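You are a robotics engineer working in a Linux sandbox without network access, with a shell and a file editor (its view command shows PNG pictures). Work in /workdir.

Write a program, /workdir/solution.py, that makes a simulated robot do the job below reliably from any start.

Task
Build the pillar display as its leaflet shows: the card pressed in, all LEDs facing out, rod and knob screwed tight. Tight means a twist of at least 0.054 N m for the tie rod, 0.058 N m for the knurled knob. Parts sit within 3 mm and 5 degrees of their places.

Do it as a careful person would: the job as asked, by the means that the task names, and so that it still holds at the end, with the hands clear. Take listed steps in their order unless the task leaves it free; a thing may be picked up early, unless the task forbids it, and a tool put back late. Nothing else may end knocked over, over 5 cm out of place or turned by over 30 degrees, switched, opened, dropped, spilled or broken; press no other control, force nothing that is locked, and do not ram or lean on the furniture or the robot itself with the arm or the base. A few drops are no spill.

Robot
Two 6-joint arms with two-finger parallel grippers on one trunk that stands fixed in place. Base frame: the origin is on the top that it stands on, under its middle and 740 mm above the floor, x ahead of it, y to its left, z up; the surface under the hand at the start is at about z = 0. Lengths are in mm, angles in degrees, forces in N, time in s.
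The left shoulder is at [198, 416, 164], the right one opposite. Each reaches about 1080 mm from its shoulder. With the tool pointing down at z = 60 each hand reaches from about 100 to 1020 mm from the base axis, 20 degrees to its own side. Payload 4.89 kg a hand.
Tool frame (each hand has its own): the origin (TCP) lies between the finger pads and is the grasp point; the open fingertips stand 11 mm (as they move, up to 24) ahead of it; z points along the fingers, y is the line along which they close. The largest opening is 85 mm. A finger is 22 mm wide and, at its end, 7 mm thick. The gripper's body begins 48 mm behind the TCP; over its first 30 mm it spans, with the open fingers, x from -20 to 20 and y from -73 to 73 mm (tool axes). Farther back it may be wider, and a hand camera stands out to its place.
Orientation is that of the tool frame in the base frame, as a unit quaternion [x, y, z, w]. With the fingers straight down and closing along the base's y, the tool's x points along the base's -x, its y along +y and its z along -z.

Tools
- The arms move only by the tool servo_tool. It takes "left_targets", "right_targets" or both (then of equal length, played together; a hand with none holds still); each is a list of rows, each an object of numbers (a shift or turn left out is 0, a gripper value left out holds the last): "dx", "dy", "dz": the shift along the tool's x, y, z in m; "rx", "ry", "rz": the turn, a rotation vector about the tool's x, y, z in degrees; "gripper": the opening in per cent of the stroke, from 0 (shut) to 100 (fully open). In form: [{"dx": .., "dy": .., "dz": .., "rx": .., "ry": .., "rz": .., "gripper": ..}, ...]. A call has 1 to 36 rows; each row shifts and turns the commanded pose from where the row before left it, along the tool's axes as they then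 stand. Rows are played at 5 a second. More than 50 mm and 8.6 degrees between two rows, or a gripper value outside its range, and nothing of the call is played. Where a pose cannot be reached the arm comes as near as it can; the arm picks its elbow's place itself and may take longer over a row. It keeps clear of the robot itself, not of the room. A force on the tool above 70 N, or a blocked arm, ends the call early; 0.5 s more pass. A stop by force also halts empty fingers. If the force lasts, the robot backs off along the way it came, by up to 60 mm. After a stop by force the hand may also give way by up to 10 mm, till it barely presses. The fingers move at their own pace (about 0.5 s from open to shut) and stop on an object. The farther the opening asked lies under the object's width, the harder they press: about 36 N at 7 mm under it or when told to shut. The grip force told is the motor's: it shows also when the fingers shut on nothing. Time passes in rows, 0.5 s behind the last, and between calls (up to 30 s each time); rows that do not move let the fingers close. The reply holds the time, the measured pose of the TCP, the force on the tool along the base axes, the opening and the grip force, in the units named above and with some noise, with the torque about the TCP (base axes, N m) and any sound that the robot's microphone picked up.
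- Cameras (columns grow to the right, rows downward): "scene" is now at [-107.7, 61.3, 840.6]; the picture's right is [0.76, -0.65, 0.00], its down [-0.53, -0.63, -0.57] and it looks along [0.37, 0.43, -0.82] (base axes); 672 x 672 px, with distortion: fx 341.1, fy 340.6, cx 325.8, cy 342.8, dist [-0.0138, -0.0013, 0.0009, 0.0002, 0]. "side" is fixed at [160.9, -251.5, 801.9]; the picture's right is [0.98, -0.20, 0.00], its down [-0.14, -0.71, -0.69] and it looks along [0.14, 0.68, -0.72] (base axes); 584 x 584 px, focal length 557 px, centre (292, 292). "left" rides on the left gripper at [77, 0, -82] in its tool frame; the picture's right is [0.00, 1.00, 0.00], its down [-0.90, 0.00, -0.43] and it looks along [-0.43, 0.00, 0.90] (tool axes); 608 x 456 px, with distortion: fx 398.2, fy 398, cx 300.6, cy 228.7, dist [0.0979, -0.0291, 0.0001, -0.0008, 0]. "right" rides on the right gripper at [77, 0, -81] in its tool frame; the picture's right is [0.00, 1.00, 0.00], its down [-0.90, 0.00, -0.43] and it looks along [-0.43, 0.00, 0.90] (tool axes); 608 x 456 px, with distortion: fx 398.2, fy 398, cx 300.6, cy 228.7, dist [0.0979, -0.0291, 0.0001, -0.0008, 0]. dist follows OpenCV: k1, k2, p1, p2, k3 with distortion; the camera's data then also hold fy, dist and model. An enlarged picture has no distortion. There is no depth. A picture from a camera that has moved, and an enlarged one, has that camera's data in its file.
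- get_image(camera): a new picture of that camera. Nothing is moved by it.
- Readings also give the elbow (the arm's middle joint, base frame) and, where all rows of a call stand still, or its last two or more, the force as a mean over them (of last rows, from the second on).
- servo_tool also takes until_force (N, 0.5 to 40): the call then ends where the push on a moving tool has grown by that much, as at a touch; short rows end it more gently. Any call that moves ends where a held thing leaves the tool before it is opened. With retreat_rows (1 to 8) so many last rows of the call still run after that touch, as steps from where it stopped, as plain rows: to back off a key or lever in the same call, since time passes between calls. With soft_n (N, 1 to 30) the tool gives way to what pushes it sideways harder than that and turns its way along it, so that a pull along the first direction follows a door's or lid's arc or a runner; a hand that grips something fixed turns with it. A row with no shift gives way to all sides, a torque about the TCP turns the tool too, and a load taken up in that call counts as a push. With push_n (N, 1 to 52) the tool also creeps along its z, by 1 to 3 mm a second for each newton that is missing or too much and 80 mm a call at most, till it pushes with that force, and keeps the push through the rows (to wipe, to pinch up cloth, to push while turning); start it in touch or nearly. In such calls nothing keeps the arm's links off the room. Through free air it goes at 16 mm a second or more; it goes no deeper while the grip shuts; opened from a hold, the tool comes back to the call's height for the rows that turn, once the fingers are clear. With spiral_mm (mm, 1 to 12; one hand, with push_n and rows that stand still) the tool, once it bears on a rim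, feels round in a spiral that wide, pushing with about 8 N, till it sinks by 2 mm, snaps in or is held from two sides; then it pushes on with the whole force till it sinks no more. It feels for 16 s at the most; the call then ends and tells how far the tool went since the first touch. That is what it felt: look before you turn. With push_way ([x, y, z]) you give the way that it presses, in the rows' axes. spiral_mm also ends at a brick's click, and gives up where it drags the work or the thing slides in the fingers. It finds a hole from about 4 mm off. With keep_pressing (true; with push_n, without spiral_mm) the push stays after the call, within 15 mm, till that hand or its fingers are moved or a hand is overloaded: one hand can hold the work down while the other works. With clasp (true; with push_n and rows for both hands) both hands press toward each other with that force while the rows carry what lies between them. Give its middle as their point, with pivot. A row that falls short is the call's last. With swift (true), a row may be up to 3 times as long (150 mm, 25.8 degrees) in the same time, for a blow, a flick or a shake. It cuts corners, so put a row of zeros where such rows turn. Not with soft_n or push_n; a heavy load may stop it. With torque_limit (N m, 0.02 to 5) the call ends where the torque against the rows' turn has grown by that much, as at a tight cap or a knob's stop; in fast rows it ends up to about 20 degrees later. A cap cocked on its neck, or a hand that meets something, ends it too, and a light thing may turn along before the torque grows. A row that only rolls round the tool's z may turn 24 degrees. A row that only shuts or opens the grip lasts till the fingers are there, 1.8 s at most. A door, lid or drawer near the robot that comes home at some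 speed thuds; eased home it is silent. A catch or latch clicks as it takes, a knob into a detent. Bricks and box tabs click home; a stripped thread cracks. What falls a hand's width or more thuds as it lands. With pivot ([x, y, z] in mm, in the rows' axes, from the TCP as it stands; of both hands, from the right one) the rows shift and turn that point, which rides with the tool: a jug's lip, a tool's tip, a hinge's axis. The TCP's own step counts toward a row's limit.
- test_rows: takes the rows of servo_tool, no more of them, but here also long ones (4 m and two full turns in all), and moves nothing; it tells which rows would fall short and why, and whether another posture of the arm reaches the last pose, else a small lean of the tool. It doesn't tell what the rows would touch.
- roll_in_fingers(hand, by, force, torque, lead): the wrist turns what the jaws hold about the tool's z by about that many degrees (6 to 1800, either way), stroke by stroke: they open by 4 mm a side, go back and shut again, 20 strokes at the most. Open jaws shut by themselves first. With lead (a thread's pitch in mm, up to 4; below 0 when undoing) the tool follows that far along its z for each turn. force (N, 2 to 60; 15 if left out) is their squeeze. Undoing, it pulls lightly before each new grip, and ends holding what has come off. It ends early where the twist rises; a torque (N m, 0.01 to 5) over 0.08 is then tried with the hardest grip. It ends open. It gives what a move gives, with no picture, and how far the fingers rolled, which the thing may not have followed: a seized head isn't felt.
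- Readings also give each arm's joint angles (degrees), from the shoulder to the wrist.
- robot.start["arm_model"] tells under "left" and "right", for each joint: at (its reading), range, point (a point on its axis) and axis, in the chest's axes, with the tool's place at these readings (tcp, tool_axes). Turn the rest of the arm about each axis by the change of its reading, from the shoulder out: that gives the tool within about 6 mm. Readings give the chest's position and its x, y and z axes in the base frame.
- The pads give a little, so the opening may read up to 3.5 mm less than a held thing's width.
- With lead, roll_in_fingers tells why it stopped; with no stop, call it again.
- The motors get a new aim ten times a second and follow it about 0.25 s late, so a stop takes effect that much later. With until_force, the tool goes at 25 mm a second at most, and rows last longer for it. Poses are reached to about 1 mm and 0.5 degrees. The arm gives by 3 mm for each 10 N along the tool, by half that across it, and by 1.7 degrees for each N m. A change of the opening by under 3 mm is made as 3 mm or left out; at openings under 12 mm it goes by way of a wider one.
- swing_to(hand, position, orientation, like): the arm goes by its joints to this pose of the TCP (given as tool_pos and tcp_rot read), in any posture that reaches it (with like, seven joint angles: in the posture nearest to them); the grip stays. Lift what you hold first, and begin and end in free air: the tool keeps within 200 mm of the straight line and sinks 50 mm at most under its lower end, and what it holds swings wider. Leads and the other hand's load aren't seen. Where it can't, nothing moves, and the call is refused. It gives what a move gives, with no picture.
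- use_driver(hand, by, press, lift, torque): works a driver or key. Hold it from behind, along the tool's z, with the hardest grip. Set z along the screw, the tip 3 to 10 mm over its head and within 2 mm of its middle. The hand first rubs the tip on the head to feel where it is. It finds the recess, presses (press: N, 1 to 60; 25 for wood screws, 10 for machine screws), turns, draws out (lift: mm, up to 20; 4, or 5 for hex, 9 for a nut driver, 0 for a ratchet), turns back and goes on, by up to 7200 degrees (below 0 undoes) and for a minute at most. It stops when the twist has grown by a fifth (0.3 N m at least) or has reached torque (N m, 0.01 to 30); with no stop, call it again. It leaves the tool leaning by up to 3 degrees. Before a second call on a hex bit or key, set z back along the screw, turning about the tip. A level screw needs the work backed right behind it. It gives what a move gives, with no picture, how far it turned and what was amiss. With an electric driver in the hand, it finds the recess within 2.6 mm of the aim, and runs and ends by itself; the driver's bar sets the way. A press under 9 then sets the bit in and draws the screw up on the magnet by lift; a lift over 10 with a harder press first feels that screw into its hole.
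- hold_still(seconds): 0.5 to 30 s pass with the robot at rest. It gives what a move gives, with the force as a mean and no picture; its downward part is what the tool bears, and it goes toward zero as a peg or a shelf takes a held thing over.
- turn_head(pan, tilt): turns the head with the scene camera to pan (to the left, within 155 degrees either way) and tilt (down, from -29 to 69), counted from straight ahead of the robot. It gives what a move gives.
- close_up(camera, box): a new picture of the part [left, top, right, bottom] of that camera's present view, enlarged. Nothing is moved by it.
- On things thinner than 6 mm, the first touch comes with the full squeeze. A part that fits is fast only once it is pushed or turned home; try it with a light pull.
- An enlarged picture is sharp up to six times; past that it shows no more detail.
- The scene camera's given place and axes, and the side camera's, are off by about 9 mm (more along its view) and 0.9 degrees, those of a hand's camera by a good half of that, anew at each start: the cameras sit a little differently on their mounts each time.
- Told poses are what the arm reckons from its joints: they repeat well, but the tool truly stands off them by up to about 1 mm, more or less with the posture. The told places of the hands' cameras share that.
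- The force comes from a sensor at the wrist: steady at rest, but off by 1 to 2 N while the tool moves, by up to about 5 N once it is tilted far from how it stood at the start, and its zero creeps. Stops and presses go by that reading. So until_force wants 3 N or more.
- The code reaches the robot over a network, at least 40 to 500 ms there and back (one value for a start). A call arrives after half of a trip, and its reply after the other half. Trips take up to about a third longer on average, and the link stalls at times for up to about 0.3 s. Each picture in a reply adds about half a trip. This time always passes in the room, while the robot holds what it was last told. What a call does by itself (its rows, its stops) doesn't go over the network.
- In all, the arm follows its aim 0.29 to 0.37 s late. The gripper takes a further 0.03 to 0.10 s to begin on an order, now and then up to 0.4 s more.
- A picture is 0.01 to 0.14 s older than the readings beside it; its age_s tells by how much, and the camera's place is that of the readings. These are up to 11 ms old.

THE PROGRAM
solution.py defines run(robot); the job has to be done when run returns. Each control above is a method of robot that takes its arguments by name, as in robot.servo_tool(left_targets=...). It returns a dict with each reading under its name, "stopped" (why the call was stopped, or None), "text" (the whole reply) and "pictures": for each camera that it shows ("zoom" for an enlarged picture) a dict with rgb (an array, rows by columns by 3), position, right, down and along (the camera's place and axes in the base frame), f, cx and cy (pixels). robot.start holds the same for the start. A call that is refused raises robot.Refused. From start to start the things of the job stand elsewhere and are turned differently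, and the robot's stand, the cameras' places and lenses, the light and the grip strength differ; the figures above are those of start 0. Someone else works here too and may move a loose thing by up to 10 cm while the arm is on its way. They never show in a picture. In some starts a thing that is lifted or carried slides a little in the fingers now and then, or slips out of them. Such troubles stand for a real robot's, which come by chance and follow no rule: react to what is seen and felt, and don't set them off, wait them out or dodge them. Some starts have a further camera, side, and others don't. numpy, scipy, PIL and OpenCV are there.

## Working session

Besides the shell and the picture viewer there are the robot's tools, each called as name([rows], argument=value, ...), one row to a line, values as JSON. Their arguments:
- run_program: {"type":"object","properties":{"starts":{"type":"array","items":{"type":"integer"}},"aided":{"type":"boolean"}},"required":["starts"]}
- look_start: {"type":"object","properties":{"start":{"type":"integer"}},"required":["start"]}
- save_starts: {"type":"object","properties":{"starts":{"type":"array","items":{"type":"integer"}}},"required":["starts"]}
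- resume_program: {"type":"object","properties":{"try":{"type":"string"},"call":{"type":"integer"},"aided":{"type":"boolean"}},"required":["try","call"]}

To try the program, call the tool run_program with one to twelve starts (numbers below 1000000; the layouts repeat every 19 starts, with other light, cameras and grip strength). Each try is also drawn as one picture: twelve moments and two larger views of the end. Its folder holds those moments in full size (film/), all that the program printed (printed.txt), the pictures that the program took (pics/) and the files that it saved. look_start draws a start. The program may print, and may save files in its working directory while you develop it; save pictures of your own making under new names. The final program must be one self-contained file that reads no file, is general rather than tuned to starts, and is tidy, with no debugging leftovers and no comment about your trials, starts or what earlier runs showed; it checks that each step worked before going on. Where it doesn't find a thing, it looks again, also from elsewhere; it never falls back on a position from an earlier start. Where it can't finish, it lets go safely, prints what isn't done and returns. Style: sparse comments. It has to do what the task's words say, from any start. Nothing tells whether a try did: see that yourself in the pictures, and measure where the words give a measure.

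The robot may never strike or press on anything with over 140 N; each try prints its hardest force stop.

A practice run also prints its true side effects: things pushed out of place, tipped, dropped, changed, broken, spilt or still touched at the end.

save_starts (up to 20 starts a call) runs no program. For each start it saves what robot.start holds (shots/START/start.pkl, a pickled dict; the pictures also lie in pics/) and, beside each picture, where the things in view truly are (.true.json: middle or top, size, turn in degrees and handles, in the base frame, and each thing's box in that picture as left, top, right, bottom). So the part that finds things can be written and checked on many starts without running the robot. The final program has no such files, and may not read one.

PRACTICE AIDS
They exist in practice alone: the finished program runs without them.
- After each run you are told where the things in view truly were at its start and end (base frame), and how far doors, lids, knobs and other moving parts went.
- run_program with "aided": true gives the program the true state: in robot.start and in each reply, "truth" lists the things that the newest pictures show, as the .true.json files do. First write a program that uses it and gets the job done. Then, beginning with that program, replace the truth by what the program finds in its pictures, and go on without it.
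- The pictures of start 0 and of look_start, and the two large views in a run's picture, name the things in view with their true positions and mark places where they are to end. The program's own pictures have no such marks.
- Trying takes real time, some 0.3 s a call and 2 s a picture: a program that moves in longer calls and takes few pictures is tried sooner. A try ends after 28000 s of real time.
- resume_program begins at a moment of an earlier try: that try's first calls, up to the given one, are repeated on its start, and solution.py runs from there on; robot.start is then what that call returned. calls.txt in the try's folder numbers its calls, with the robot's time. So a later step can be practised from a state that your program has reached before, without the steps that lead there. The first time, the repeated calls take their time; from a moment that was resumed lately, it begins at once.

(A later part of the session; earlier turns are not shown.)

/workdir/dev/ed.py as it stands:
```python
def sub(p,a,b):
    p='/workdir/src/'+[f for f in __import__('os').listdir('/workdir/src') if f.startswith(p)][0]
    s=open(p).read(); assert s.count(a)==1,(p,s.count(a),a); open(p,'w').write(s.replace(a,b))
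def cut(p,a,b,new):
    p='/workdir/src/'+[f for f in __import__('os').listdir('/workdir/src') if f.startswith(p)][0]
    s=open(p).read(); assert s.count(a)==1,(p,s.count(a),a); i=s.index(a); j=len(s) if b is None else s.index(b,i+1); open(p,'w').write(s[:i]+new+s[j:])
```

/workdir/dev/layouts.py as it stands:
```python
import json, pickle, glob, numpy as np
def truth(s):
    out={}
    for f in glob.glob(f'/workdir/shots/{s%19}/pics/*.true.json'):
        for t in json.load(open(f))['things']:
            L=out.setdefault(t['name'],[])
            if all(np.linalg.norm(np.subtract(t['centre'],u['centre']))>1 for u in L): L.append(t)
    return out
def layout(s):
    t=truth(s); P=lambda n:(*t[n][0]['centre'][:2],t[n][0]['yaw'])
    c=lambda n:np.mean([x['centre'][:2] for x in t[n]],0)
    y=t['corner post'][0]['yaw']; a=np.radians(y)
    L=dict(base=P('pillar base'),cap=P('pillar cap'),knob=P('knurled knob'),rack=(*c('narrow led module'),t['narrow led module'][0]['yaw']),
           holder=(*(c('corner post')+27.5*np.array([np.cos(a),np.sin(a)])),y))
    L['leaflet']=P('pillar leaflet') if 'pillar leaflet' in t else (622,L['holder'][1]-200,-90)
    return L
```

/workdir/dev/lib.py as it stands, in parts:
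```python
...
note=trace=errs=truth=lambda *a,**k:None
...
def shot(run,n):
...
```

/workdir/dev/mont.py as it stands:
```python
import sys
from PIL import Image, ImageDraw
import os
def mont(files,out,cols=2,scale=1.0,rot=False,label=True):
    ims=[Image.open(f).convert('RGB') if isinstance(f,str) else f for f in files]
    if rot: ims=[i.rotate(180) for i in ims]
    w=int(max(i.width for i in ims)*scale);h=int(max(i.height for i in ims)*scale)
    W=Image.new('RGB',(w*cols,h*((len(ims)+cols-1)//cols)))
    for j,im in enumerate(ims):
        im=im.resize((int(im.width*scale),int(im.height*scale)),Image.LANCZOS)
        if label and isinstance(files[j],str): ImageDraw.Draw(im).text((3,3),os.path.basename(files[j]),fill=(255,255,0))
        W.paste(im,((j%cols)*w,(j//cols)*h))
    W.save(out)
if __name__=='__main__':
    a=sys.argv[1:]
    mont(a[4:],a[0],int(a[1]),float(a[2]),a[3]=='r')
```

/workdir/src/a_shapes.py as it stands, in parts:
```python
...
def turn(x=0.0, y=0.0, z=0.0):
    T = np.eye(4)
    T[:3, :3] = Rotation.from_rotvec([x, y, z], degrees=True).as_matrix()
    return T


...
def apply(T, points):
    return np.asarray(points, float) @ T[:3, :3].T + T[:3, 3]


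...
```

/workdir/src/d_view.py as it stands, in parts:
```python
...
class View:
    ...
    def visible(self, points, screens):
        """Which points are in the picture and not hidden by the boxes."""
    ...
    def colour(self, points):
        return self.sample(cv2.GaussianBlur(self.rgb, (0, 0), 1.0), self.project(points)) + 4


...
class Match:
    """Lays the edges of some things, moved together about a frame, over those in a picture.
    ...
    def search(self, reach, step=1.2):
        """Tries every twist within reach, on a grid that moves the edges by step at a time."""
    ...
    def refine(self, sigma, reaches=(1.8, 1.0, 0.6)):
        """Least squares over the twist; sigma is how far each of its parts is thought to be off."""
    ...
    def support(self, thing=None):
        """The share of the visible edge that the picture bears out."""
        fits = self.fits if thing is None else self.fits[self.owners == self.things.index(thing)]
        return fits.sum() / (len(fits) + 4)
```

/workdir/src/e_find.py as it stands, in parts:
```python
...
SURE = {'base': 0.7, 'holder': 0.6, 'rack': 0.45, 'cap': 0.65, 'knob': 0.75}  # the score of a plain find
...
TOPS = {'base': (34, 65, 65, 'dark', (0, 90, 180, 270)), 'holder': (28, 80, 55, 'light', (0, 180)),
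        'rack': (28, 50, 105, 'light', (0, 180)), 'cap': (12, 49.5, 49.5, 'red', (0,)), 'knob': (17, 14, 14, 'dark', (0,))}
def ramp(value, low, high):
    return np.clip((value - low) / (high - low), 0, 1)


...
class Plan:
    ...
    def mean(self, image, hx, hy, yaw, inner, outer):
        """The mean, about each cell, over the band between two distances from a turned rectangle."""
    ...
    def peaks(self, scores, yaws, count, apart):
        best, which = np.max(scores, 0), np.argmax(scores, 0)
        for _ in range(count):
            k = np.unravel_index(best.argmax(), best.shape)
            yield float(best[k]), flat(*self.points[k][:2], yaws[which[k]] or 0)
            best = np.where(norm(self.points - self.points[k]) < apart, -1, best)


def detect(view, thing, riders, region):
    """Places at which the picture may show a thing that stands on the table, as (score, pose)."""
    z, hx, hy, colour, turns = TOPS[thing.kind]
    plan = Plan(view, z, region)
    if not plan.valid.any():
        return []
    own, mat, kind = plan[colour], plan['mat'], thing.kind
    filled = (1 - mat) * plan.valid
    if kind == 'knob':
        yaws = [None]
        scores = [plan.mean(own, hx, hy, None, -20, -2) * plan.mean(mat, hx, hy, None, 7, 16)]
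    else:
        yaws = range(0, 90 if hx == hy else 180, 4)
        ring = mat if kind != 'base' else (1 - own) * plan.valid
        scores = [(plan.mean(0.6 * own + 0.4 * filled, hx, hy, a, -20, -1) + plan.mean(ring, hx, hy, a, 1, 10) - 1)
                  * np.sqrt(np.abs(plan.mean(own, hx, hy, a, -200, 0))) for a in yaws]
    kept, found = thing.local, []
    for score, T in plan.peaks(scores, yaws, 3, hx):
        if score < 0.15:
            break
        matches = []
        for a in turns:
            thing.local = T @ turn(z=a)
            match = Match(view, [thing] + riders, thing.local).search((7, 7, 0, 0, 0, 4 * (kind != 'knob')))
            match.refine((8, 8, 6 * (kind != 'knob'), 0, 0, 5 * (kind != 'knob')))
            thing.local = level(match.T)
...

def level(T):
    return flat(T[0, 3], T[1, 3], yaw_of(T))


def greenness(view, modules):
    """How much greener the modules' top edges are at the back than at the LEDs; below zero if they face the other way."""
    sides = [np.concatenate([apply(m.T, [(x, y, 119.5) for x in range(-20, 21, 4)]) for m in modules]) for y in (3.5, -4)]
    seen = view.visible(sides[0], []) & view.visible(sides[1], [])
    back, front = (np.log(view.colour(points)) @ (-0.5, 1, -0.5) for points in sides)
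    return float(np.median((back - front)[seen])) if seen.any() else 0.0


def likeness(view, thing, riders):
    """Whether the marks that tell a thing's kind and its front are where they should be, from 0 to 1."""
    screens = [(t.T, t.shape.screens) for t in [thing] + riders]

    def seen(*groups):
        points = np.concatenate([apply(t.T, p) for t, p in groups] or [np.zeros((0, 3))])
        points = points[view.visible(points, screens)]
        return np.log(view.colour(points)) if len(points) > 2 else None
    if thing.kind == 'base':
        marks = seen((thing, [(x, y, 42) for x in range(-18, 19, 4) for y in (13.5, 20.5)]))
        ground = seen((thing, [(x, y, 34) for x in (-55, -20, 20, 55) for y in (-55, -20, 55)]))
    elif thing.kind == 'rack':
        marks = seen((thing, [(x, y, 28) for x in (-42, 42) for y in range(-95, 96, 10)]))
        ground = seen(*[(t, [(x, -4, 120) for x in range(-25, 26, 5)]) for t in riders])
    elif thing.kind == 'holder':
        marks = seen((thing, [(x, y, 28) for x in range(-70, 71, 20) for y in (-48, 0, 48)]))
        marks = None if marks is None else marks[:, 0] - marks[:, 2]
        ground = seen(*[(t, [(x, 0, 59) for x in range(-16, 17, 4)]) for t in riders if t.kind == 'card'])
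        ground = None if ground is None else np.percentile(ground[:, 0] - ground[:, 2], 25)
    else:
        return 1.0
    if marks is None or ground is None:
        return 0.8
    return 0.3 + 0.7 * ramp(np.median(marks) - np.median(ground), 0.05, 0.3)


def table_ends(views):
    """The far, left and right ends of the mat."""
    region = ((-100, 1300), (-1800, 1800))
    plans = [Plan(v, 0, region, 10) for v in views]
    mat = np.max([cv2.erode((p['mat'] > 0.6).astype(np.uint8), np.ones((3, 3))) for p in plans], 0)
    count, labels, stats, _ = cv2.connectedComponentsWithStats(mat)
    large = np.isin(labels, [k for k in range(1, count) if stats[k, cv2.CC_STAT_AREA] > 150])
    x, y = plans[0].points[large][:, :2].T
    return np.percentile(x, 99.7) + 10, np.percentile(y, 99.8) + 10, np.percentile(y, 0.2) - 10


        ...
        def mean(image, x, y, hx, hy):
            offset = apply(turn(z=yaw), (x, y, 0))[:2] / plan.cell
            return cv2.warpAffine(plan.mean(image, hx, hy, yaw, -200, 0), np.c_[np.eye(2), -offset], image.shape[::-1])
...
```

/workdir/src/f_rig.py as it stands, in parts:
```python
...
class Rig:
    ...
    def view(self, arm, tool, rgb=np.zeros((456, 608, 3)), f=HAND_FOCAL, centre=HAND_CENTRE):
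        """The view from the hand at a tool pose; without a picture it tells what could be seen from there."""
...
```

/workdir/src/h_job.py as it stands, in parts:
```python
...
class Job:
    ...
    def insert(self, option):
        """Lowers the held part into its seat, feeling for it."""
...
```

run_program(starts=[9,0,15,12], aided=true)

```text
start 9: the program ran to its end; ended at 243 s after 105 calls; force stops 0; side effects: none; picture: runs/029_start9/film.png
truly, at the start (base frame, mm): pillar base middle [384.0, 127.0, 21.0], turned 53.0 degrees; corner post middle [345.0, 440.0, 75.0], turned -106.0 degrees; corner post middle [330.0, 387.0, 75.0], turned -106.0 degrees; corner post middle [407.0, 423.0, 75.0], turned -106.0 degrees; corner post middle [392.0, 370.0, 75.0], turned -106.0 degrees; narrow led module middle [322.0, -73.0, 64.0], turned -92.0 degrees; narrow led module middle [376.0, -75.0, 64.0], turned -92.0 degrees; narrow led module middle [430.0, -77.0, 64.0], turned -92.0 degrees; narrow led module middle [484.0, -78.0, 64.0], turned -92.0 degrees; pillar cap middle [213.0, -157.0, 13.0], turned -178.0 degrees; player card middle [377.0, 317.0, 34.0], turned -106.0 degrees; tie rod middle [312.0, 337.0, 83.0], turned -106.0 degrees; knurled knob middle [217.0, 0.0, 9.0], turned -54.0 degrees; post holder middle [361.0, 379.0, 14.0], turned -106.0 degrees; pillar leaflet middle [624.0, 140.0, 133.0], turned -90.0 degrees; module holder middle [403.0, -76.0, 14.0], turned -92.0 degrees
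truly, at the end (base frame, mm): pillar base middle [384.0, 127.0, 21.0], turned 53.0 degrees; corner post middle [345.0, 440.0, 75.0], turned -106.0 degrees; corner post middle [330.0, 387.0, 75.0], turned -106.0 degrees; corner post middle [407.0, 423.0, 75.0], turned -106.0 degrees; corner post middle [392.0, 370.0, 75.0], turned -106.0 degrees; narrow led module middle [322.0, -73.0, 64.0], turned -92.0 degrees; narrow led module middle [376.0, -75.0, 64.0], turned -92.0 degrees; narrow led module middle [430.0, -77.0, 64.0], turned -92.0 degrees; narrow led module middle [484.0, -78.0, 64.0], turned -92.0 degrees; pillar cap middle [213.0, -157.0, 13.0], turned -178.0 degrees; player card middle [354.0, 115.0, 61.0], turned -127.0 degrees; tie rod middle [384.0, 127.0, 110.0], turned 38.0 degrees; knurled knob middle [217.0, 0.0, 9.0], turned -54.0 degrees; pillar leaflet middle [624.0, 140.0, 133.0], turned -90.0 degrees; module holder middle [403.0, -76.0, 14.0], turned -92.0 degrees; post holder middle [361.0, 379.0, 14.0], turned -106.0 degrees
Trying again: the left arm was stopped: out of reach.
Trying again: no arm can bring the rod to the base.
Trying again: no arm can bring the rod to the base.
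Trying again: no arm can bring the rod to the base.
Trying again: no arm can bring the rod to the base.
Stopped: no arm can bring the rod to the base. Not done: tie rod, corner post, corner post, corner post, corner post, LED module, LED module, LED module, LED module, cap, knob

start 0: the program ran to its end; ended at 313 s after 121 calls; force stops 0; side effects: none; picture: runs/029_start0/film.png
truly, at the start (base frame, mm): pillar base middle [269.0, 458.0, 21.0], turned 47.0 degrees; corner post middle [273.0, 703.0, 75.0], turned -74.0 degrees; corner post middle [288.0, 650.0, 75.0], turned -74.0 degrees; corner post middle [335.0, 721.0, 75.0], turned -74.0 degrees; corner post middle [350.0, 668.0, 75.0], turned -74.0 degrees; narrow led module middle [289.0, 300.0, 64.0], turned -90.0 degrees; narrow led module middle [343.0, 300.0, 64.0], turned -90.0 degrees; narrow led module middle [397.0, 300.0, 64.0], turned -90.0 degrees; narrow led module middle [451.0, 300.0, 64.0], turned -90.0 degrees; pillar cap middle [218.0, 150.0, 13.0], turned -179.0 degrees; player card middle [365.0, 615.0, 34.0], turned -74.0 degrees; tie rod middle [300.0, 598.0, 83.0], turned -74.0 degrees; knurled knob middle [321.0, 165.0, 9.0], turned -33.0 degrees; carrying handle middle [471.0, -70.0, 26.0], turned -90.0 degrees; side lock middle [409.0, -38.0, 16.0], turned -90.0 degrees; lock holder middle [435.0, -70.0, 7.0], turned -90.0 degrees
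truly, at the end (base frame, mm): pillar base middle [292.0, 458.0, 21.0], turned 47.0 degrees; corner post middle [273.0, 703.0, 75.0], turned -74.0 degrees; corner post middle [288.0, 650.0, 75.0], turned -74.0 degrees; corner post middle [335.0, 721.0, 75.0], turned -74.0 degrees; corner post middle [350.0, 668.0, 75.0], turned -74.0 degrees; narrow led module middle [289.0, 300.0, 64.0], turned -90.0 degrees; narrow led module middle [343.0, 300.0, 64.0], turned -90.0 degrees; narrow led module middle [397.0, 300.0, 64.0], turned -90.0 degrees; narrow led module middle [451.0, 300.0, 64.0], turned -90.0 degrees; pillar cap middle [218.0, 150.0, 13.0], turned -179.0 degrees; player card middle [279.0, 470.0, 65.0], turned 47.0 degrees; tie rod middle [292.0, 458.0, 110.0], turned 122.0 degrees; knurled knob middle [321.0, 165.0, 9.0], turned -33.0 degrees; module holder middle [370.0, 300.0, 14.0], turned -90.0 degrees; post holder middle [319.0, 659.0, 14.0], turned -74.0 degrees; pillar leaflet middle [613.0, 476.0, 133.0], turned -89.0 degrees
Trying again: the left arm was stopped: out of reach.
Trying again: no arm can bring the rod to the base.
Trying again: no arm can bring the rod to the base.
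Trying again: no arm can bring the rod to the base.
Trying again: no arm can bring the rod to the base.
Stopped: no arm can bring the rod to the base. Not done: tie rod, corner post, corner post, corner post, corner post, LED module, LED module, LED module, LED module, cap, knob

start 15: the program ran to its end; ended at 232 s after 118 calls; force stops 2, the hardest at 80 N; side effects: pillar post is still touched; pillar post is still touched; picture: runs/029_start15/film.png
truly, at the start (base frame, mm): pillar base middle [246.0, 572.0, 21.0], turned -99.0 degrees; corner post middle [366.0, 701.0, 75.0], turned -72.0 degrees; corner post middle [383.0, 648.0, 75.0], turned -72.0 degrees; corner post middle [427.0, 721.0, 75.0], turned -72.0 degrees; corner post middle [444.0, 668.0, 75.0], turned -72.0 degrees; narrow led module middle [206.0, 362.0, 64.0], turned -76.0 degrees; narrow led module middle [259.0, 376.0, 64.0], turned -76.0 degrees; narrow led module middle [311.0, 389.0, 64.0], turned -76.0 degrees; narrow led module middle [364.0, 402.0, 64.0], turned -76.0 degrees; pillar cap middle [408.0, 227.0, 13.0], turned -96.0 degrees; player card middle [461.0, 616.0, 34.0], turned -72.0 degrees; tie rod middle [397.0, 597.0, 83.0], turned -72.0 degrees; knurled knob middle [471.0, 500.0, 9.0], turned -40.0 degrees; side lock middle [409.0, -38.0, 16.0], turned -90.0 degrees; magnet foot middle [312.0, -14.0, 18.0], turned -90.0 degrees; carrying handle middle [471.0, -70.0, 26.0], turned -90.0 degrees
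truly, at the end (base frame, mm): pillar base middle [265.0, 582.0, 21.0], turned -99.0 degrees; corner post middle [343.0, 693.0, 75.0], turned -68.0 degrees; corner post middle [370.0, 645.0, 75.0], turned -65.0 degrees; corner post middle [404.0, 722.0, 75.0], turned -66.0 degrees; corner post middle [428.0, 672.0, 75.0], turned -65.0 degrees; narrow led module middle [265.0, 376.0, 64.0], turned -75.0 degrees; narrow led module middle [317.0, 390.0, 64.0], turned -75.0 degrees; narrow led module middle [369.0, 404.0, 64.0], turned -75.0 degrees; narrow led module middle [422.0, 418.0, 64.0], turned -75.0 degrees; pillar cap middle [408.0, 227.0, 13.0], turned -96.0 degrees; player card middle [451.0, 622.0, 34.0], turned -65.0 degrees; tie rod middle [388.0, 597.0, 83.0], turned -65.0 degrees; knurled knob middle [471.0, 500.0, 9.0], turned -40.0 degrees; post holder middle [399.0, 659.0, 14.0], turned -65.0 degrees; module holder middle [344.0, 397.0, 14.0], turned -75.0 degrees; pillar leaflet middle [614.0, 477.0, 133.0], turned -93.0 degrees
Trying again: the rack has to be looked at again.
Trying again: the fingers missed the card.
Trying again: the fingers missed the card.
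Trying again: the fingers missed the card.
Trying again: the card is not where it was seen.
Trying again: the left arm was stopped: stopped in row 4 (left hand): the force on the tool passed its limit at 80 N (the readings are from after the stop); the commanded pose is now the measured one.
Stopped: the fingers missed the card. Not done: card, tie rod, corner post, corner post, corner post, corner post, LED module, LED module, LED module, LED module, cap, knob

start 12: the program ran to its end; ended at 194 s after 81 calls; force stops 0; side effects: none; picture: runs/029_start12/film.png
truly, at the start (base frame, mm): pillar base middle [404.0, 484.0, 21.0], turned 161.0 degrees; corner post middle [322.0, 741.0, 75.0], turned -85.0 degrees; corner post middle [326.0, 686.0, 75.0], turned -85.0 degrees; corner post middle [386.0, 746.0, 75.0], turned -85.0 degrees; corner post middle [390.0, 692.0, 75.0], turned -85.0 degrees; narrow led module middle [256.0, 305.0, 64.0], turned -94.0 degrees; narrow led module middle [309.0, 301.0, 64.0], turned -94.0 degrees; narrow led module middle [363.0, 298.0, 64.0], turned -94.0 degrees; narrow led module middle [417.0, 294.0, 64.0], turned -94.0 degrees; pillar cap middle [558.0, 236.0, 13.0], turned -104.0 degrees; player card middle [395.0, 637.0, 34.0], turned -85.0 degrees; tie rod middle [328.0, 633.0, 83.0], turned -85.0 degrees; knurled knob middle [227.0, 392.0, 9.0], turned -148.0 degrees; module holder middle [336.0, 300.0, 14.0], turned -94.0 degrees; pillar leaflet middle [625.0, 555.0, 133.0], turned -90.0 degrees; magnet foot middle [312.0, -14.0, 18.0], turned -90.0 degrees
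truly, at the end (base frame, mm): pillar base middle [404.0, 484.0, 21.0], turned 161.0 degrees; corner post middle [322.0, 741.0, 75.0], turned -85.0 degrees; corner post middle [326.0, 686.0, 75.0], turned -85.0 degrees; corner post middle [386.0, 746.0, 75.0], turned -85.0 degrees; corner post middle [390.0, 692.0, 75.0], turned -85.0 degrees; narrow led module middle [256.0, 305.0, 64.0], turned -94.0 degrees; narrow led module middle [309.0, 301.0, 64.0], turned -94.0 degrees; narrow led module middle [363.0, 298.0, 64.0], turned -94.0 degrees; narrow led module middle [417.0, 294.0, 64.0], turned -94.0 degrees; pillar cap middle [558.0, 236.0, 13.0], turned -104.0 degrees; player card middle [399.0, 468.0, 65.0], turned 160.0 degrees; tie rod middle [404.0, 484.0, 110.0], turned 101.0 degrees; knurled knob middle [227.0, 392.0, 9.0], turned -148.0 degrees; pillar leaflet middle [625.0, 555.0, 133.0], turned -90.0 degrees; module holder middle [336.0, 300.0, 14.0], turned -94.0 degrees; post holder middle [358.0, 689.0, 14.0], turned -85.0 degrees
Trying again: the left arm was stopped: out of reach.
Trying again: no arm can bring the rod to the base.
Trying again: no arm can bring the rod to the base.
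Trying again: no arm can bring the rod to the base.
Trying again: no arm can bring the rod to the base.
Stopped: no arm can bring the rod to the base. Not done: tie rod, corner post, corner post, corner post, corner post, LED module, LED module, LED module, LED module, cap, knob
```

```bash
cd /workdir; for s in 9 15; do echo == $s; grep -v -E ' cal | locate ' runs/029_start$s/log.txt | cut -c1-200; done; for s in 0 12; do echo == $s; grep -E 'hand|seated|card|room|seize' runs/029_start$s/log.txt | cut -c1-200; done
```

```text
== 9
60 survey 10 [  740.   700. -1260.] base 1.14 holder 1.28 rack 1.36 cap 0.00 knob 1.18
103 leaflet [627. 139. -90.]
124 eye left 5 [-5.46  4.62 -0.97 -0.35  0.48 -0.06 -3.97  0.29  0.05  0.19] 0.18
130 look rack n=64 s=0.94 [ 2.87 -3.27  0.05  0.    0.    0.09] #12
136 look holder n=79 s=0.65 [-3.21  6.7  -0.22  0.    0.    0.13] #13
136 leaflet [627. 141. -90.]
136 room [0. 0.] [0. 0.]
136 choose card left 3.3 [ 0. 17. 36.]
141 look holder n=59 s=0.94 [ 0.46  0.12 -0.15  0.    0.    0.  ] #14
146 pin card 0.00 n=57 s=0.79 [-0.05  0.51  0.03  0.25 -0.01  0.34] #15
152 seize card False 7.1 [-0.26  0.46 -0.44 -0.14  0.17 -0.07] [-1.51  0.09  0.87]
154 hand card [0.28 0.12 0.21 0.62 0.67 0.45] [ -3.    -0.01 -16.31   0.     2.3   -0.  ] TRUE [ 1.5 -0.7 -1.7] tilt 1 n=12 s=0.12 [-0.17  0.   -0.12  0.   -0.1   0.  ] #16
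163 look base n=209 s=0.95 [-0.07 -0.05  0.1   0.    0.    0.01] #17
163 hand card [0.65 0.57 0.62 0.42 0.4  0.2 ] [ 0.08 -0.    0.01  0.   -0.06 -0.  ] TRUE [ 2.4 -0.4 -1.4] tilt 3 n=10 s=0.50 [ 0.02  0.    0.01  0.   -0.06  0.  ] #18
168 over card (0, 0) [ 0.46 -0.12 11.54 -0.14 -0.24 -0.08]
171 touch card True [ 0.39 -0.32  7.06  0.12  0.03 -0.07] [ 0.6 -0.2  0.9]
172 card 15 7.1 None [0.2 0.3 1. ]
174 card 25 5.8 None [ 0.2  0.1 -0.2]
178 card 38 2.1 None [0.  0.8 1.1]
181 over card (1.8, 0.0) [ 0.34  0.12 10.47 -0.04  0.14  0.22]
184 touch card True [ 2.22 -0.32  2.57 -0.04  0.14  0.22] [0.4 0.2 0.7]
185 card 15 2.6 None [0.3 0.2 1.6]
187 card 25 2.5 None [ 0.2 -0.7  1. ]
190 card 38 0.6 None [ 0.   0.1 -0.1]
193 card -0.1 [ 0.1 -0.1  1.2]
196 seated card TRUE [-26.1  -0.9  -4.1] tilt 105 n=61 s=0.34 [-1.3   1.13  0.2  -0.22 -0.15 -0.1 ] #19
196 choose rod left 0.3 [ 0.  0. 26.]
202 look holder n=82 s=0.95 [-0.26  0.16 -0.09  0.    0.    0.2 ] #20
206 pin rod 0.00 n=162 s=0.84 [ 0.22 -0.32  0.36  2.02 -2.17  0.  ] #21
214 seize rod False 12.0 [ 0.39 -0.46  0.59 -0.12  0.13 -0.13] [ 0.19 -0.31  0.72]
216 hand rod [0.99 0.84 0.54 0.47 0.53 0.38] [-0.54  0.57  0.34  0.26  0.26 -0.01] TRUE [-0.5 -0.1 -0.5] tilt 3 n=27 s=0.84 [ 0.1   0.    0.34  0.   -0.36  0.  ] #22
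222 look base n=277 s=0.67 [-0.23  0.35  0.01  0.    0.    0.05] #23
222 hand rod [0.99 0.84 0.48 0.46 0.44 0.47] [-0.09  0.09 -0.01  0.04  0.04 -0.  ] TRUE [-0.8 -0.4 -0.6] tilt 0 n=27 s=0.84 [ 0.02  0.   -0.01  0.   -0.05  0.  ] #24
227 over rod (0, 0) [ 0.05 -0.47 12.63  0.05 -0.1   0.25]
230 touch rod True [ 0.2  -0.09  6.33  0.05 -0.1  -0.23] [-0.2  0.1  1. ]
236 turned 5.9 [-2.34 -2.09  0.82]
239 pull 5.9 -2.2 5.16
243 trouble the left arm was stopped: out of reach
243 room [0. 0.] [0. 0.]
243 trouble no arm can bring the rod to the base
243 room [0. 0.] [0. 0.]
243 trouble no arm can bring the rod to the base
243 room [0. 0.] [0. 0.]
243 trouble no arm can bring the rod to the base
243 room [0. 0.] [0. 0.]
243 trouble no arm can bring the rod to the base
243 room [0. 0.] [0. 0.]
== 15
52 survey 10 [ 740. 1060. -910.] base 1.31 holder 0.90 rack 1.05 cap 1.20 knob 1.14
52 leaflet [622. 482. -92.]
74 eye left 5 [-1.78 -0.37 -7.16  0.05  0.34 -0.38  3.25 -4.75  0.08  0.57] 0.14
82 look rack n=71 s=0.49 [-1.55  6.78  0.08  0.    0.    0.07] #6
85 trouble the rack has to be looked at again
88 look rack n=71 s=0.95 [-0.42  0.73 -0.07  0.    0.    0.07] #8
95 look holder n=87 s=0.92 [ 1.65  5.95 -0.03  0.    0.    0.33] #9
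95 leaflet [622. 484. -92.]
95 room [58.08 15.05] [23.16 19.07]
106 look rack n=76 s=0.95 [ 0.2   0.66 -0.02  0.    0.    0.09] #10
110 pin module 1.06 n=174 s=0.60 [ 0.48  0.15  0.45  0.25 -0.01  0.39] #11
110 pin module -0.94 n=164 s=0.54 [-2.15  0.25  0.11 -0.03 -0.14  0.95] #12
116 seize module False 13.2 [ 0.22  0.11  0.9  -0.06  0.05  0.06] [ 0.25 -0.21  0.36]
128 look base n=194 s=0.96 [0.3  0.09 0.28 0.   0.   0.01] #13
132 pin base 0.00 n=185 s=0.96 [-0.36 -0.02 -0.06 -0.05 -0.06  0.02] #14
137 seize base False 8.8 [-0.09  0.13  0.2  -0.05  0.06  0.14] [-0.38 -0.02  0.77]
142 choose card left 9.5 [ 0. 17. 36.]
149 look holder n=85 s=0.91 [-0.04 -0.   -0.06  0.    0.   -0.06] #15
153 pin card 0.00 n=58 s=0.47 [-2.66  1.76  0.1  -0.36 -0.05 -1.37] #16
159 seize card False 14.7 [-0.12  0.23 -0.47  0.08 -0.03  0.17] [1.08 1.47 0.83]
162 trouble the fingers missed the card
162 choose card left 9.9 [ 0. 17. 36.]
166 look holder n=85 s=0.91 [0.12 0.44 0.37 0.   0.   0.18] #17
170 pin card 0.00 n=58 s=0.50 [-0.49  1.94  0.02 -0.05 -0.01  0.39] #18
176 seize card False 14.7 [-0.16 -0.58 -0.19  0.1  -0.16 -0.07] [2.53 1.58 1.16]
179 trouble the fingers missed the card
179 choose card left 9.7 [ 0. 17. 36.]
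183 look holder n=85 s=0.90 [ 0.49  1.47 -0.49  0.    0.    0.72] #19
187 pin card 0.00 n=58 s=0.52 [ 1.07  3.16 -0.04  0.12  0.02 -1.06] #20
192 seize card False 15.2 [ 0.02 -0.51  0.51  0.08  0.12  0.1 ] [2.82 1.82 1.19]
195 trouble the fingers missed the card
195 choose card left 9.8 [ 0. 17. 36.]
199 look holder n=85 s=0.90 [1.21 3.59 0.53 0.   0.   1.99] #21
203 pin card 0.00 n=60 s=0.34 [-1.28  1.56  0.03  0.09 -0.02  0.29] #22
203 trouble the card is not where it was seen
203 choose card left 9.8 [ 0. 17. 36.]
208 look holder n=88 s=0.96 [-0.12 -0.03 -0.44  0.    0.    0.08] #23
211 pin card 0.00 n=60 s=0.52 [ 0.11  2.99 -0.02 -0.19 -0.03 -3.65] #24
212 trouble the left arm was stopped: stopped in row 4 (left hand): the force on the tool passed its limit at 80 N (the readings are from after the stop); the commanded pose is now the measured one
212 choose card left 5.9 [ 0. 17. 36.]
221 look holder n=85 s=0.96 [-0.16 -0.16  0.44  0.    0.   -0.02] #25
225 pin card 0.00 n=59 s=0.43 [-1.25 -1.19  0.   -0.18 -0.04  0.14] #26
229 seize card True 60.1 [ 2.26  4.19 29.46 -0.37  0.21  0.47] [4.8 1.4 1.1]
== 0
194 room [0. 0.] [29.52  5.35]
213 seize base False 8.8 [ 0.07 -0.02 -0.07  0.    0.12 -0.04] [-1.8   1.06  1.67]
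219 choose card left 3.4 [ 0. 17. 36.]
231 pin card 0.00 n=59 s=0.71 [ 0.83  0.74 -0.12  0.15  0.08  0.23] #23
238 seize card False 7.2 [ 0.18  0.53 -0.58  0.06 -0.22 -0.36] [-1.09 -0.9   1.13]
240 hand card [0.82 0.6  0.54 0.42 0.5  0.25] [-0.28  0.    0.13 -0.   -0.2   0.  ] TRUE [-0.8 -0.2 -0.2] tilt 0 n=11 s=0.67 [-0.43  0.    0.13  0.   -0.2   0.  ] #24
248 hand card [0.82 0.67 0.54 0.5  0.5  0.33] [-0.14 -0.    0.08  0.    0.07  0.  ] TRUE [0.2 0.5 0.3] tilt 0 n=11 s=0.67 [-0.09  0.    0.08  0.    0.07  0.  ] #26
254 over card (0, 0) [ 0.17 -0.55 11.71 -0.19  0.11  0.06]
257 touch card True [ 0.47  0.01  3.61 -0.19  0.11  0.06] [ 0.1  0.6 -0.3]
259 card 15 -0.1 snap [-1.  -1.   1.8]
262 card -0.1 [-0.7 -0.3  1.4]
265 seated card TRUE [0.1 0.7 0.1] tilt 0 n=64 s=0.90 [ 0.42  0.27 -0.07  0.01  0.1   0.13] #27
283 seize rod False 12.0 [-0.54 -0.19  0.79  0.11 -0.09 -0.2 ] [-0.15  0.14  0.95]
286 hand rod [1.03 0.88 0.71 0.56 0.34 0.44] [-0.72  0.75  0.56  0.35  0.35 -0.01] TRUE [ 0.2 -0.2 -0.8] tilt 3 n=29 s=0.88 [ 0.1   0.    0.55  0.   -0.5   0.  ] #30
291 hand rod [1.03 0.88 0.64 0.57 0.48 0.52] [-0.17  0.17  0.04  0.1   0.1   0.  ] TRUE [ 0.3  0.1 -0.2] tilt 0 n=29 s=0.88 [-0.03  0.    0.04  0.   -0.14  0.  ] #32
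312 room [0. 0.] [0. 0.]
312 room [0. 0.] [0. 0.]
312 room [0. 0.] [0. 0.]
312 room [0. 0.] [0. 0.]
312 room [0. 0.] [0. 0.]
== 12
102 room [0. 0.] [0. 0.]
102 choose card left 3.4 [ 0. 17. 36.]
110 pin card 0.00 n=59 s=0.89 [ 0.13  0.1   0.08 -0.57  0.01 -0.18] #9
117 seize card False 6.7 [-0.14  0.3   0.14  0.09 -0.12  0.11] [-0.08 -0.33  1.05]
120 hand card [0.71 0.56 0.53 0.27 0.14 0.11] [-0.24 -0.    0.12 -0.    0.01  0.  ] TRUE [ 0.4 -0.4 -0.6] tilt 1 n=12 s=0.56 [ 0.24  0.    0.12  0.   -0.01  0.  ] #10
127 hand card [0.84 0.69 0.53 0.07 0.29 0.22] [-0.    0.   -0.12 -0.   -0.1  -0.  ] TRUE [ 1.2 -0.  -0.1] tilt 0 n=12 s=0.69 [ 0.08  0.   -0.12  0.    0.1   0.  ] #12
133 over card (0, 0) [ 0.06 -0.33 11.55 -0.25 -0.18  0.15]
136 touch card True [-0.45 -0.04  4.57 -0.02  0.11 -0.26] [-0.5 -0.1  1.1]
138 card 15 -0.5 snap [ 0.1 -0.7  2. ]
142 card -0.5 [-0.1 -0.1  1.5]
145 seated card TRUE [ 0.4  0.7 -0.2] tilt 0 n=69 s=0.89 [ 0.36 -0.03 -0.19  0.06 -0.14 -0.46] #13
166 seize rod False 11.8 [-0.34  0.48  1.   -0.16 -0.02  0.17] [-0.47 -0.01  0.86]
169 hand rod [0.85 0.82 0.52 0.6  0.56 0.34] [ 0.09 -0.08  0.13 -0.05 -0.05  0.  ] TRUE [-0.5 -0.  -0.5] tilt 3 n=29 s=0.70 [0.02 0.   0.13 0.   0.07 0.  ] #16
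172 hand rod [1.   0.85 0.59 0.57 0.43 0.36] [-0.62  0.62  0.04  0.29  0.29 -0.  ] TRUE [ 0.6 -0.1 -0.8] tilt 0 n=29 s=0.85 [ 0.09  0.    0.04  0.   -0.42  0.  ] #18
194 room [0. 0.] [0. 0.]
194 room [0. 0.] [0. 0.]
194 room [0. 0.] [0. 0.]
194 room [0. 0.] [0. 0.]
194 room [0. 0.] [0. 0.]
```

```bash
cd /workdir && python3 - <<'E'
import sys,glob; sys.path.insert(0,'/workdir/dev')
from mont import mont
g=lambda r,n:glob.glob(f'/workdir/runs/029_start{r}/dbg/{n:03d}_*.jpg')[0]
mont([g(9,16),g(9,18),g(9,19),g(15,15),g(15,16),g(15,18)],'/tmp/a.png',3,0.85)
E
tail -32 runs/029_start15/trace.txt | head -22 | cut -c1-150
```

```text
172.1 l 5 {} [358.3 709.2  90.9] 25.3 [1.1, 1.1, 0.0]   
174.4 l 8 {'until_force': 6.0} [359.  708.9  67.6] 25.3 [0.8, 0.7, 0.5]   
175.5 l 1 {} [359.4 709.1  67.8] 14.7 [3.1, 2.0, 1.4]   
176.7 l 1 {} [358.7 708.6  67.6] 25.3 [0.8, 0.3, 0.8]   
178.6 l 6 {} [358.4 708.3 115.3] 25.3 [1.0, 1.1, -0.2]   
180.1 l 1 {} [358.4 708.3 115.2] 85.1 [1.2, 1.1, -0.2]   
182.6 l 8 {} [362.7 688.2 227.6] 85.1 [0.5, 0.6, 0.1]   
184.1 l 1 {} [362.7 688.3 227.6] 24.9 [0.3, 0.4, 0.1]   
186.6 l 8 {} [356.  708.  114.6] 24.9 [1.2, 1.0, 0.6]   
188.5 l 5 {} [352.9 708.5  90.3] 24.9 [0.4, 0.7, 0.6]   
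190.9 l 8 {'until_force': 6.0} [353.6 708.3  67.2] 24.9 [1.1, 1.5, 0.7]   
192.0 l 1 {} [354.1 708.6  67.6] 15.2 [3.4, 1.7, 1.3]   
193.2 l 1 {} [353.5 707.8  67.6] 25.3 [0.9, 0.8, 0.3]   
195.1 l 6 {} [353.5 707.7 113.8] 25.3 [0.8, 1.5, 0.5]   
196.6 l 1 {} [353.4 707.8 114.4] 84.7 [0.6, 1.2, 0.4]   
199.1 l 8 {} [361.  687.8 228.5] 84.7 [0.9, 0.6, -0.4]   
200.7 l 1 {} [361.  687.8 228.4] 25.3 [0.8, 0.5, -0.4]   
203.1 l 8 {} [350.9 697.8 115.2] 25.3 [0.5, 0.8, 0.4]   
204.8 l 1 {} [350.9 697.8 115.2] 85.1 [0.7, 0.8, 0.8]   
207.5 l 9 {} [408.  717.3 229.9] 85.1 [0.8, 1.1, 0.8]   
209.0 l 1 {} [408.  717.3 229.9] 25.3 [0.8, 1.3, 0.8]   
211.0 l 6 {} [351.5 701.5 129.4] 36.1 [1.9, 2.5, 41.9]   
```

View /tmp/a.png

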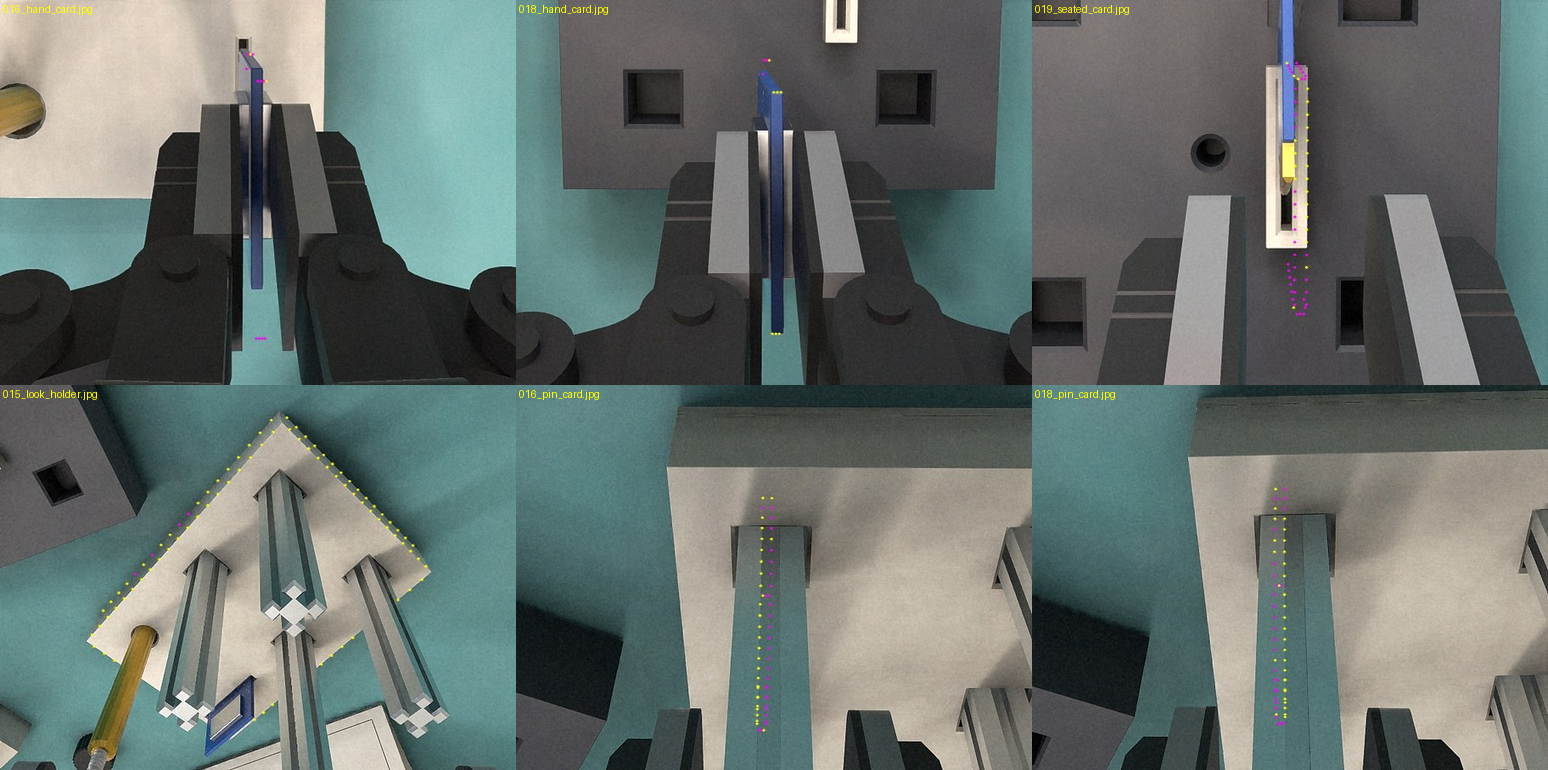

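```bash
cd /workdir && cat > /tmp/e1.py <<'E'
import sys; sys.path.insert(0,'/workdir/dev')
from ed import *
cut('e',"    kept, found = thing.local, []\n    for score","def level(T)",'''    found = [(score, *orient(view, thing, riders, T)) for score, T in plan.peaks(scores, yaws, 3, hx) if score > 0.15]
    return [(math.sqrt(score * support) / SURE[kind], T) for score, support, T in found]


def orient(view, thing, riders, T, reach=7.0):
    """Fits a thing near T, turned each way that its outline allows; gives the best (support, pose)."""
    kept, found, turning = thing.local, [], thing.kind != 'knob'
    for a in TOPS[thing.kind][4]:
        thing.local = T @ turn(z=a)
        match = Match(view, [thing] + riders, thing.local).search((reach, reach, 0, 0, 0, 0.6 * reach * turning))
        match.refine((8, 8, 6 * turning, 0, 0, 5 * turning))
        thing.local = level(match.T)
        facing = 0.5 * np.clip(greenness(view, riders), -0.1, 0.1) if thing.kind == 'rack' and riders else 0
        found.append((max(match.support() + facing, 0) * likeness(view, thing, riders), thing.local))
        note('orient', thing.kind, a, f'{match.support():.2f} {facing:.2f} {found[-1][0]:.2f}') if reach < 5 else 0  # DBG
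    thing.local = kept
    return max(found, key=lambda f: f[0])


''')
sub('e',"z, hx, hy, colour, turns = TOPS[thing.kind]","z, hx, hy, colour, _ = TOPS[thing.kind]")
E
python3 /tmp/e1.py; cat > /tmp/t4.py <<'E'
import sys; sys.path.insert(0,'/workdir/dev')
import lib
from lib import *
lib.note=lambda *a,**k:print('   ',*a[2:],end=';')
import glob,re
for f in sorted(glob.glob('/workdir/runs/02[79]*/dbg/*_look_*.pkl')):
    run=f.split('/')[3]; n=int(f.split('/')[-1][:3])
    v,th,ch,d=shot(run,n); t=ch[0]
    if t.kind not in ('holder','rack','base') or n>17: continue
    m=Match(v,[t],level(t.T)).search((12,12,0,0,0,4)).refine((6,6,.7,0,0,4)); t.local=level(m.T)
    print(run,n,t.kind,end=''); orient(v,t,[x for x in th if x.parent is t],t.T,2.0); print()
E
python3 /tmp/t4.py
```

```text
027_start8 6 rack    0 0.70 0.05 0.75;    180 0.54 -0.05 0.49;
027_start8 7 holder    0 0.66 0.00 0.66;    180 0.51 0.00 0.35;
027_start8 8 rack    0 0.61 0.05 0.66;    180 0.37 -0.05 0.32;
027_start8 11 holder    0 0.58 0.00 0.58;    180 0.50 0.00 0.18;
027_start8 13 base    0 0.87 0.00 0.87;    90 0.73 0.00 0.24;    180 0.73 0.00 0.22;    270 0.72 0.00 0.22;
027_start8 15 holder    0 0.63 0.00 0.50;    180 0.51 0.00 0.41;
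027_start8 17 base    0 0.76 0.00 0.76;    90 0.68 0.00 0.20;    180 0.64 0.00 0.19;    270 0.60 0.00 0.18;
027_start9 12 rack    0 0.67 0.05 0.72;    180 0.57 -0.05 0.52;
027_start9 13 holder    0 0.72 0.00 0.72;    180 0.48 0.00 0.32;
027_start9 14 holder    0 0.82 0.00 0.82;    180 0.60 0.00 0.24;
029_start12 6 rack    0 0.72 0.05 0.77;    180 0.51 -0.05 0.46;
029_start12 7 holder    0 0.69 0.00 0.69;    180 0.55 0.00 0.43;
029_start12 8 holder    0 0.62 0.00 0.62;    180 0.49 0.00 0.43;
029_start12 11 base    0 0.95 0.00 0.95;    90 0.82 0.00 0.35;    180 0.80 0.00 0.24;    270 0.80 0.00 0.24;
029_start12 14 holder    0 0.83 0.00 0.66;    180 0.58 0.00 0.46;
029_start12 17 base    0 0.80 0.00 0.80;    90 0.70 0.00 0.21;    180 0.68 0.00 0.20;    270 0.69 0.00 0.21;
029_start15 6 rack    0 0.37 -0.05 0.14;    180 0.35 0.05 0.12;
029_start15 8 rack    0 0.68 0.05 0.73;    180 0.56 -0.05 0.51;
029_start15 9 holder    0 0.56 0.00 0.51;    180 0.74 0.00 0.74;
029_start15 10 rack    0 0.61 0.05 0.66;    180 0.48 -0.05 0.43;
029_start15 13 base    0 0.96 0.00 0.96;    90 0.83 0.00 0.25;    180 0.84 0.00 0.25;    270 0.85 0.00 0.25;
029_start15 15 holder    0 0.60 0.00 0.39;    180 0.80 0.00 0.80;
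029_start15 17 holder    0 0.60 0.00 0.42;    180 0.72 0.00 0.72;
029_start9 12 rack    0 0.67 0.05 0.72;    180 0.58 -0.05 0.53;
029_start9 13 holder    0 0.72 0.00 0.72;    180 0.46 0.00 0.29;
029_start9 14 holder    0 0.79 0.00 0.79;    180 0.57 0.00 0.23;
029_start9 17 base    0 0.95 0.00 0.95;    90 0.81 0.00 0.24;    180 0.80 0.00 0.24;    270 0.81 0.00 0.24;
```

```bash
cd /workdir && cat > /tmp/e1.py <<'E'
import sys; sys.path.insert(0,'/workdir/dev')
from ed import *
cut('e',"def likeness(view","def table_ends",'''def tint(view, part, screens=()):
    """How far the card shows blue, or the rod brass, where it should be, from 0 to 1; None if it is hidden."""
    sign, points = 1, [(x, 0, z) for x in (-17, 17) for z in range(28, 58, 4)] + [(x, 0, 56) for x in range(-15, 16, 5)]
    if part.kind == 'rod':
        sign, points = -1, [(0, 0, z) for z in range(30, 120, 6)]
    points = apply(part.T, points)
    points = points[view.visible(points, list(screens))]
    if len(points) > 3:
        return ramp(np.percentile(np.log(view.colour(points)) @ (0, -sign, sign), 70), 0.14, 0.3)


def likeness(view, thing, riders):
    """Whether the marks that tell a thing's kind and its front are where they should be, from 0 to 1."""
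    def screens(but=None):
        return [(t.T, t.shape.screens) for t in [thing] + riders if t is not but]

    def brightness(things, points):
        points = np.concatenate([apply(t.T, points) for t in things] or [np.zeros((0, 3))])
        points = points[view.visible(points, screens())]
        return np.median(np.log(view.colour(points))) if len(points) > 2 else None
    if thing.kind == 'holder':
        tints = [tint(view, t, screens(t)) for t in riders if t.kind != 'post']
        return 0.4 + 0.6 * np.mean([0.5 if t is None else t for t in tints] or [1])
    if thing.kind == 'base':
        marks = brightness([thing], [(x, y, 42) for x in range(-18, 19, 4) for y in (13.5, 20.5)])
        ground = brightness([thing], [(x, y, 34) for x in (-55, -20, 20, 55) for y in (-55, -20, 55)])
    elif thing.kind == 'rack':
        marks = brightness([thing], [(x, y, 28) for x in (-42, 42) for y in range(-95, 96, 10)])
        ground = brightness(riders, [(x, -4, 120) for x in range(-25, 26, 5)])
    else:
        return 1.0
    return 0.8 if marks is None or ground is None else 0.3 + 0.7 * ramp(marks - ground, 0.05, 0.3)


''')
sub('e',"    if thing.kind == 'base':\n        marks = brightness","    if thing.kind == 'base' and not riders:\n        marks = brightness")
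sub('e',"""    if thing.kind == 'holder':
        tints = [tint(view, t, screens(t)) for t in riders if t.kind != 'post']
""","""    if thing.kind == 'holder' or thing.kind == 'base' and riders:
        tints = [tint(view, t, screens(t)) for t in riders if t.kind in ('card', 'rod')]
""")
sub('e',"    if thing.kind == 'base' and not riders:\n        marks = brightness","    if thing.kind == 'base':\n        marks = brightness")
E
python3 /tmp/e1.py; python3 /tmp/t4.py | grep -v rack; cat dev/det_test.py | head -40
```

```text
027_start8 7 holder    0 0.66 0.00 0.66;    180 0.51 0.00 0.21;
027_start8 11 holder    0 0.58 0.00 0.58;    180 0.50 0.00 0.20;
027_start8 13 base    0 0.87 0.00 0.87;    90 0.73 0.00 0.24;    180 0.73 0.00 0.22;    270 0.72 0.00 0.22;
027_start8 15 holder    0 0.63 0.00 0.63;    180 0.51 0.00 0.21;
027_start8 17 base    0 0.76 0.00 0.76;    90 0.68 0.00 0.68;    180 0.64 0.00 0.26;    270 0.60 0.00 0.60;
027_start9 13 holder    0 0.72 0.00 0.68;    180 0.48 0.00 0.19;
027_start9 14 holder    0 0.82 0.00 0.62;    180 0.60 0.00 0.24;
029_start12 7 holder    0 0.69 0.00 0.69;    180 0.55 0.00 0.22;
029_start12 8 holder    0 0.62 0.00 0.62;    180 0.49 0.00 0.20;
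029_start12 11 base    0 0.95 0.00 0.95;    90 0.82 0.00 0.35;    180 0.80 0.00 0.24;    270 0.80 0.00 0.24;
029_start12 14 holder    0 0.83 0.00 0.83;    180 0.58 0.00 0.23;
029_start12 17 base    0 0.80 0.00 0.80;    90 0.70 0.00 0.28;    180 0.68 0.00 0.27;    270 0.69 0.00 0.55;
029_start15 9 holder    0 0.56 0.00 0.22;    180 0.74 0.00 0.74;
029_start15 13 base    0 0.96 0.00 0.96;    90 0.83 0.00 0.25;    180 0.84 0.00 0.25;    270 0.85 0.00 0.25;
029_start15 15 holder    0 0.60 0.00 0.24;    180 0.80 0.00 0.80;
029_start15 17 holder    0 0.60 0.00 0.24;    180 0.72 0.00 0.51;
029_start9 13 holder    0 0.72 0.00 0.65;    180 0.46 0.00 0.18;
029_start9 14 holder    0 0.79 0.00 0.55;    180 0.57 0.00 0.23;
029_start9 17 base    0 0.95 0.00 0.95;    90 0.81 0.00 0.24;    180 0.80 0.00 0.24;    270 0.81 0.00 0.24;
import sys; sys.path.insert(0,'/workdir/dev')
from lib import *
from layouts import *
def surveys():
    for f in sorted(glob.glob('/workdir/runs/02[45]_start*/survey.pkl')):
        s=int(f.split('start')[1].split('/')[0]); yield s,[view(d) for d in pickle.load(open(f,'rb'))]
SYM=dict(base=360,holder=360,rack=180,cap=90,knob=1)
if __name__=='__main__':
  for s,V in surveys():
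    L=layout(s); th={k:Thing(k,np.eye(4)) for k in TOPS}; parts=stock(th['holder'],th['rack']); t0=time.time()
    ends=table_ends(V[:4]); o=f'{s} '; reg=((0,ends[0]),(max(ends[2],-800),ends[1]))
    for k,t in th.items():
        good,bad=[],[0]
        for v in V[:2]:
            for sc,T in detect(v,t,[p for p in parts if p.parent is t],reg):
                e=norm(T[:2,3]-L[k][:2]); a=abs((yaw_of(T)-L[k][2]+SYM[k]/2)%SYM[k]-SYM[k]/2)
                (good if e<25 and a<10 else bad).append((sc,e) if e<25 and a<10 else sc)
        o+=f"{k[0]}[{' '.join(f'{sc:.2f}/{e:.0f}' for sc,e in good)}|{max(bad):.2f}] "
    for k,t in th.items(): t.local=flat(*L[k])
    lf=find_leaflet(V[:4],list(th.values()),((200,ends[0]),(L['base'][1]-550,L['base'][1]+550)))
    print(o,np.round(ends),'leaf',None if lf is None else np.round(np.array([*apply(lf,(97,0,0))[:2],yaw_of(lf)-90])-L['leaflet']),f'{time.time()-t0:.1f}s')
```

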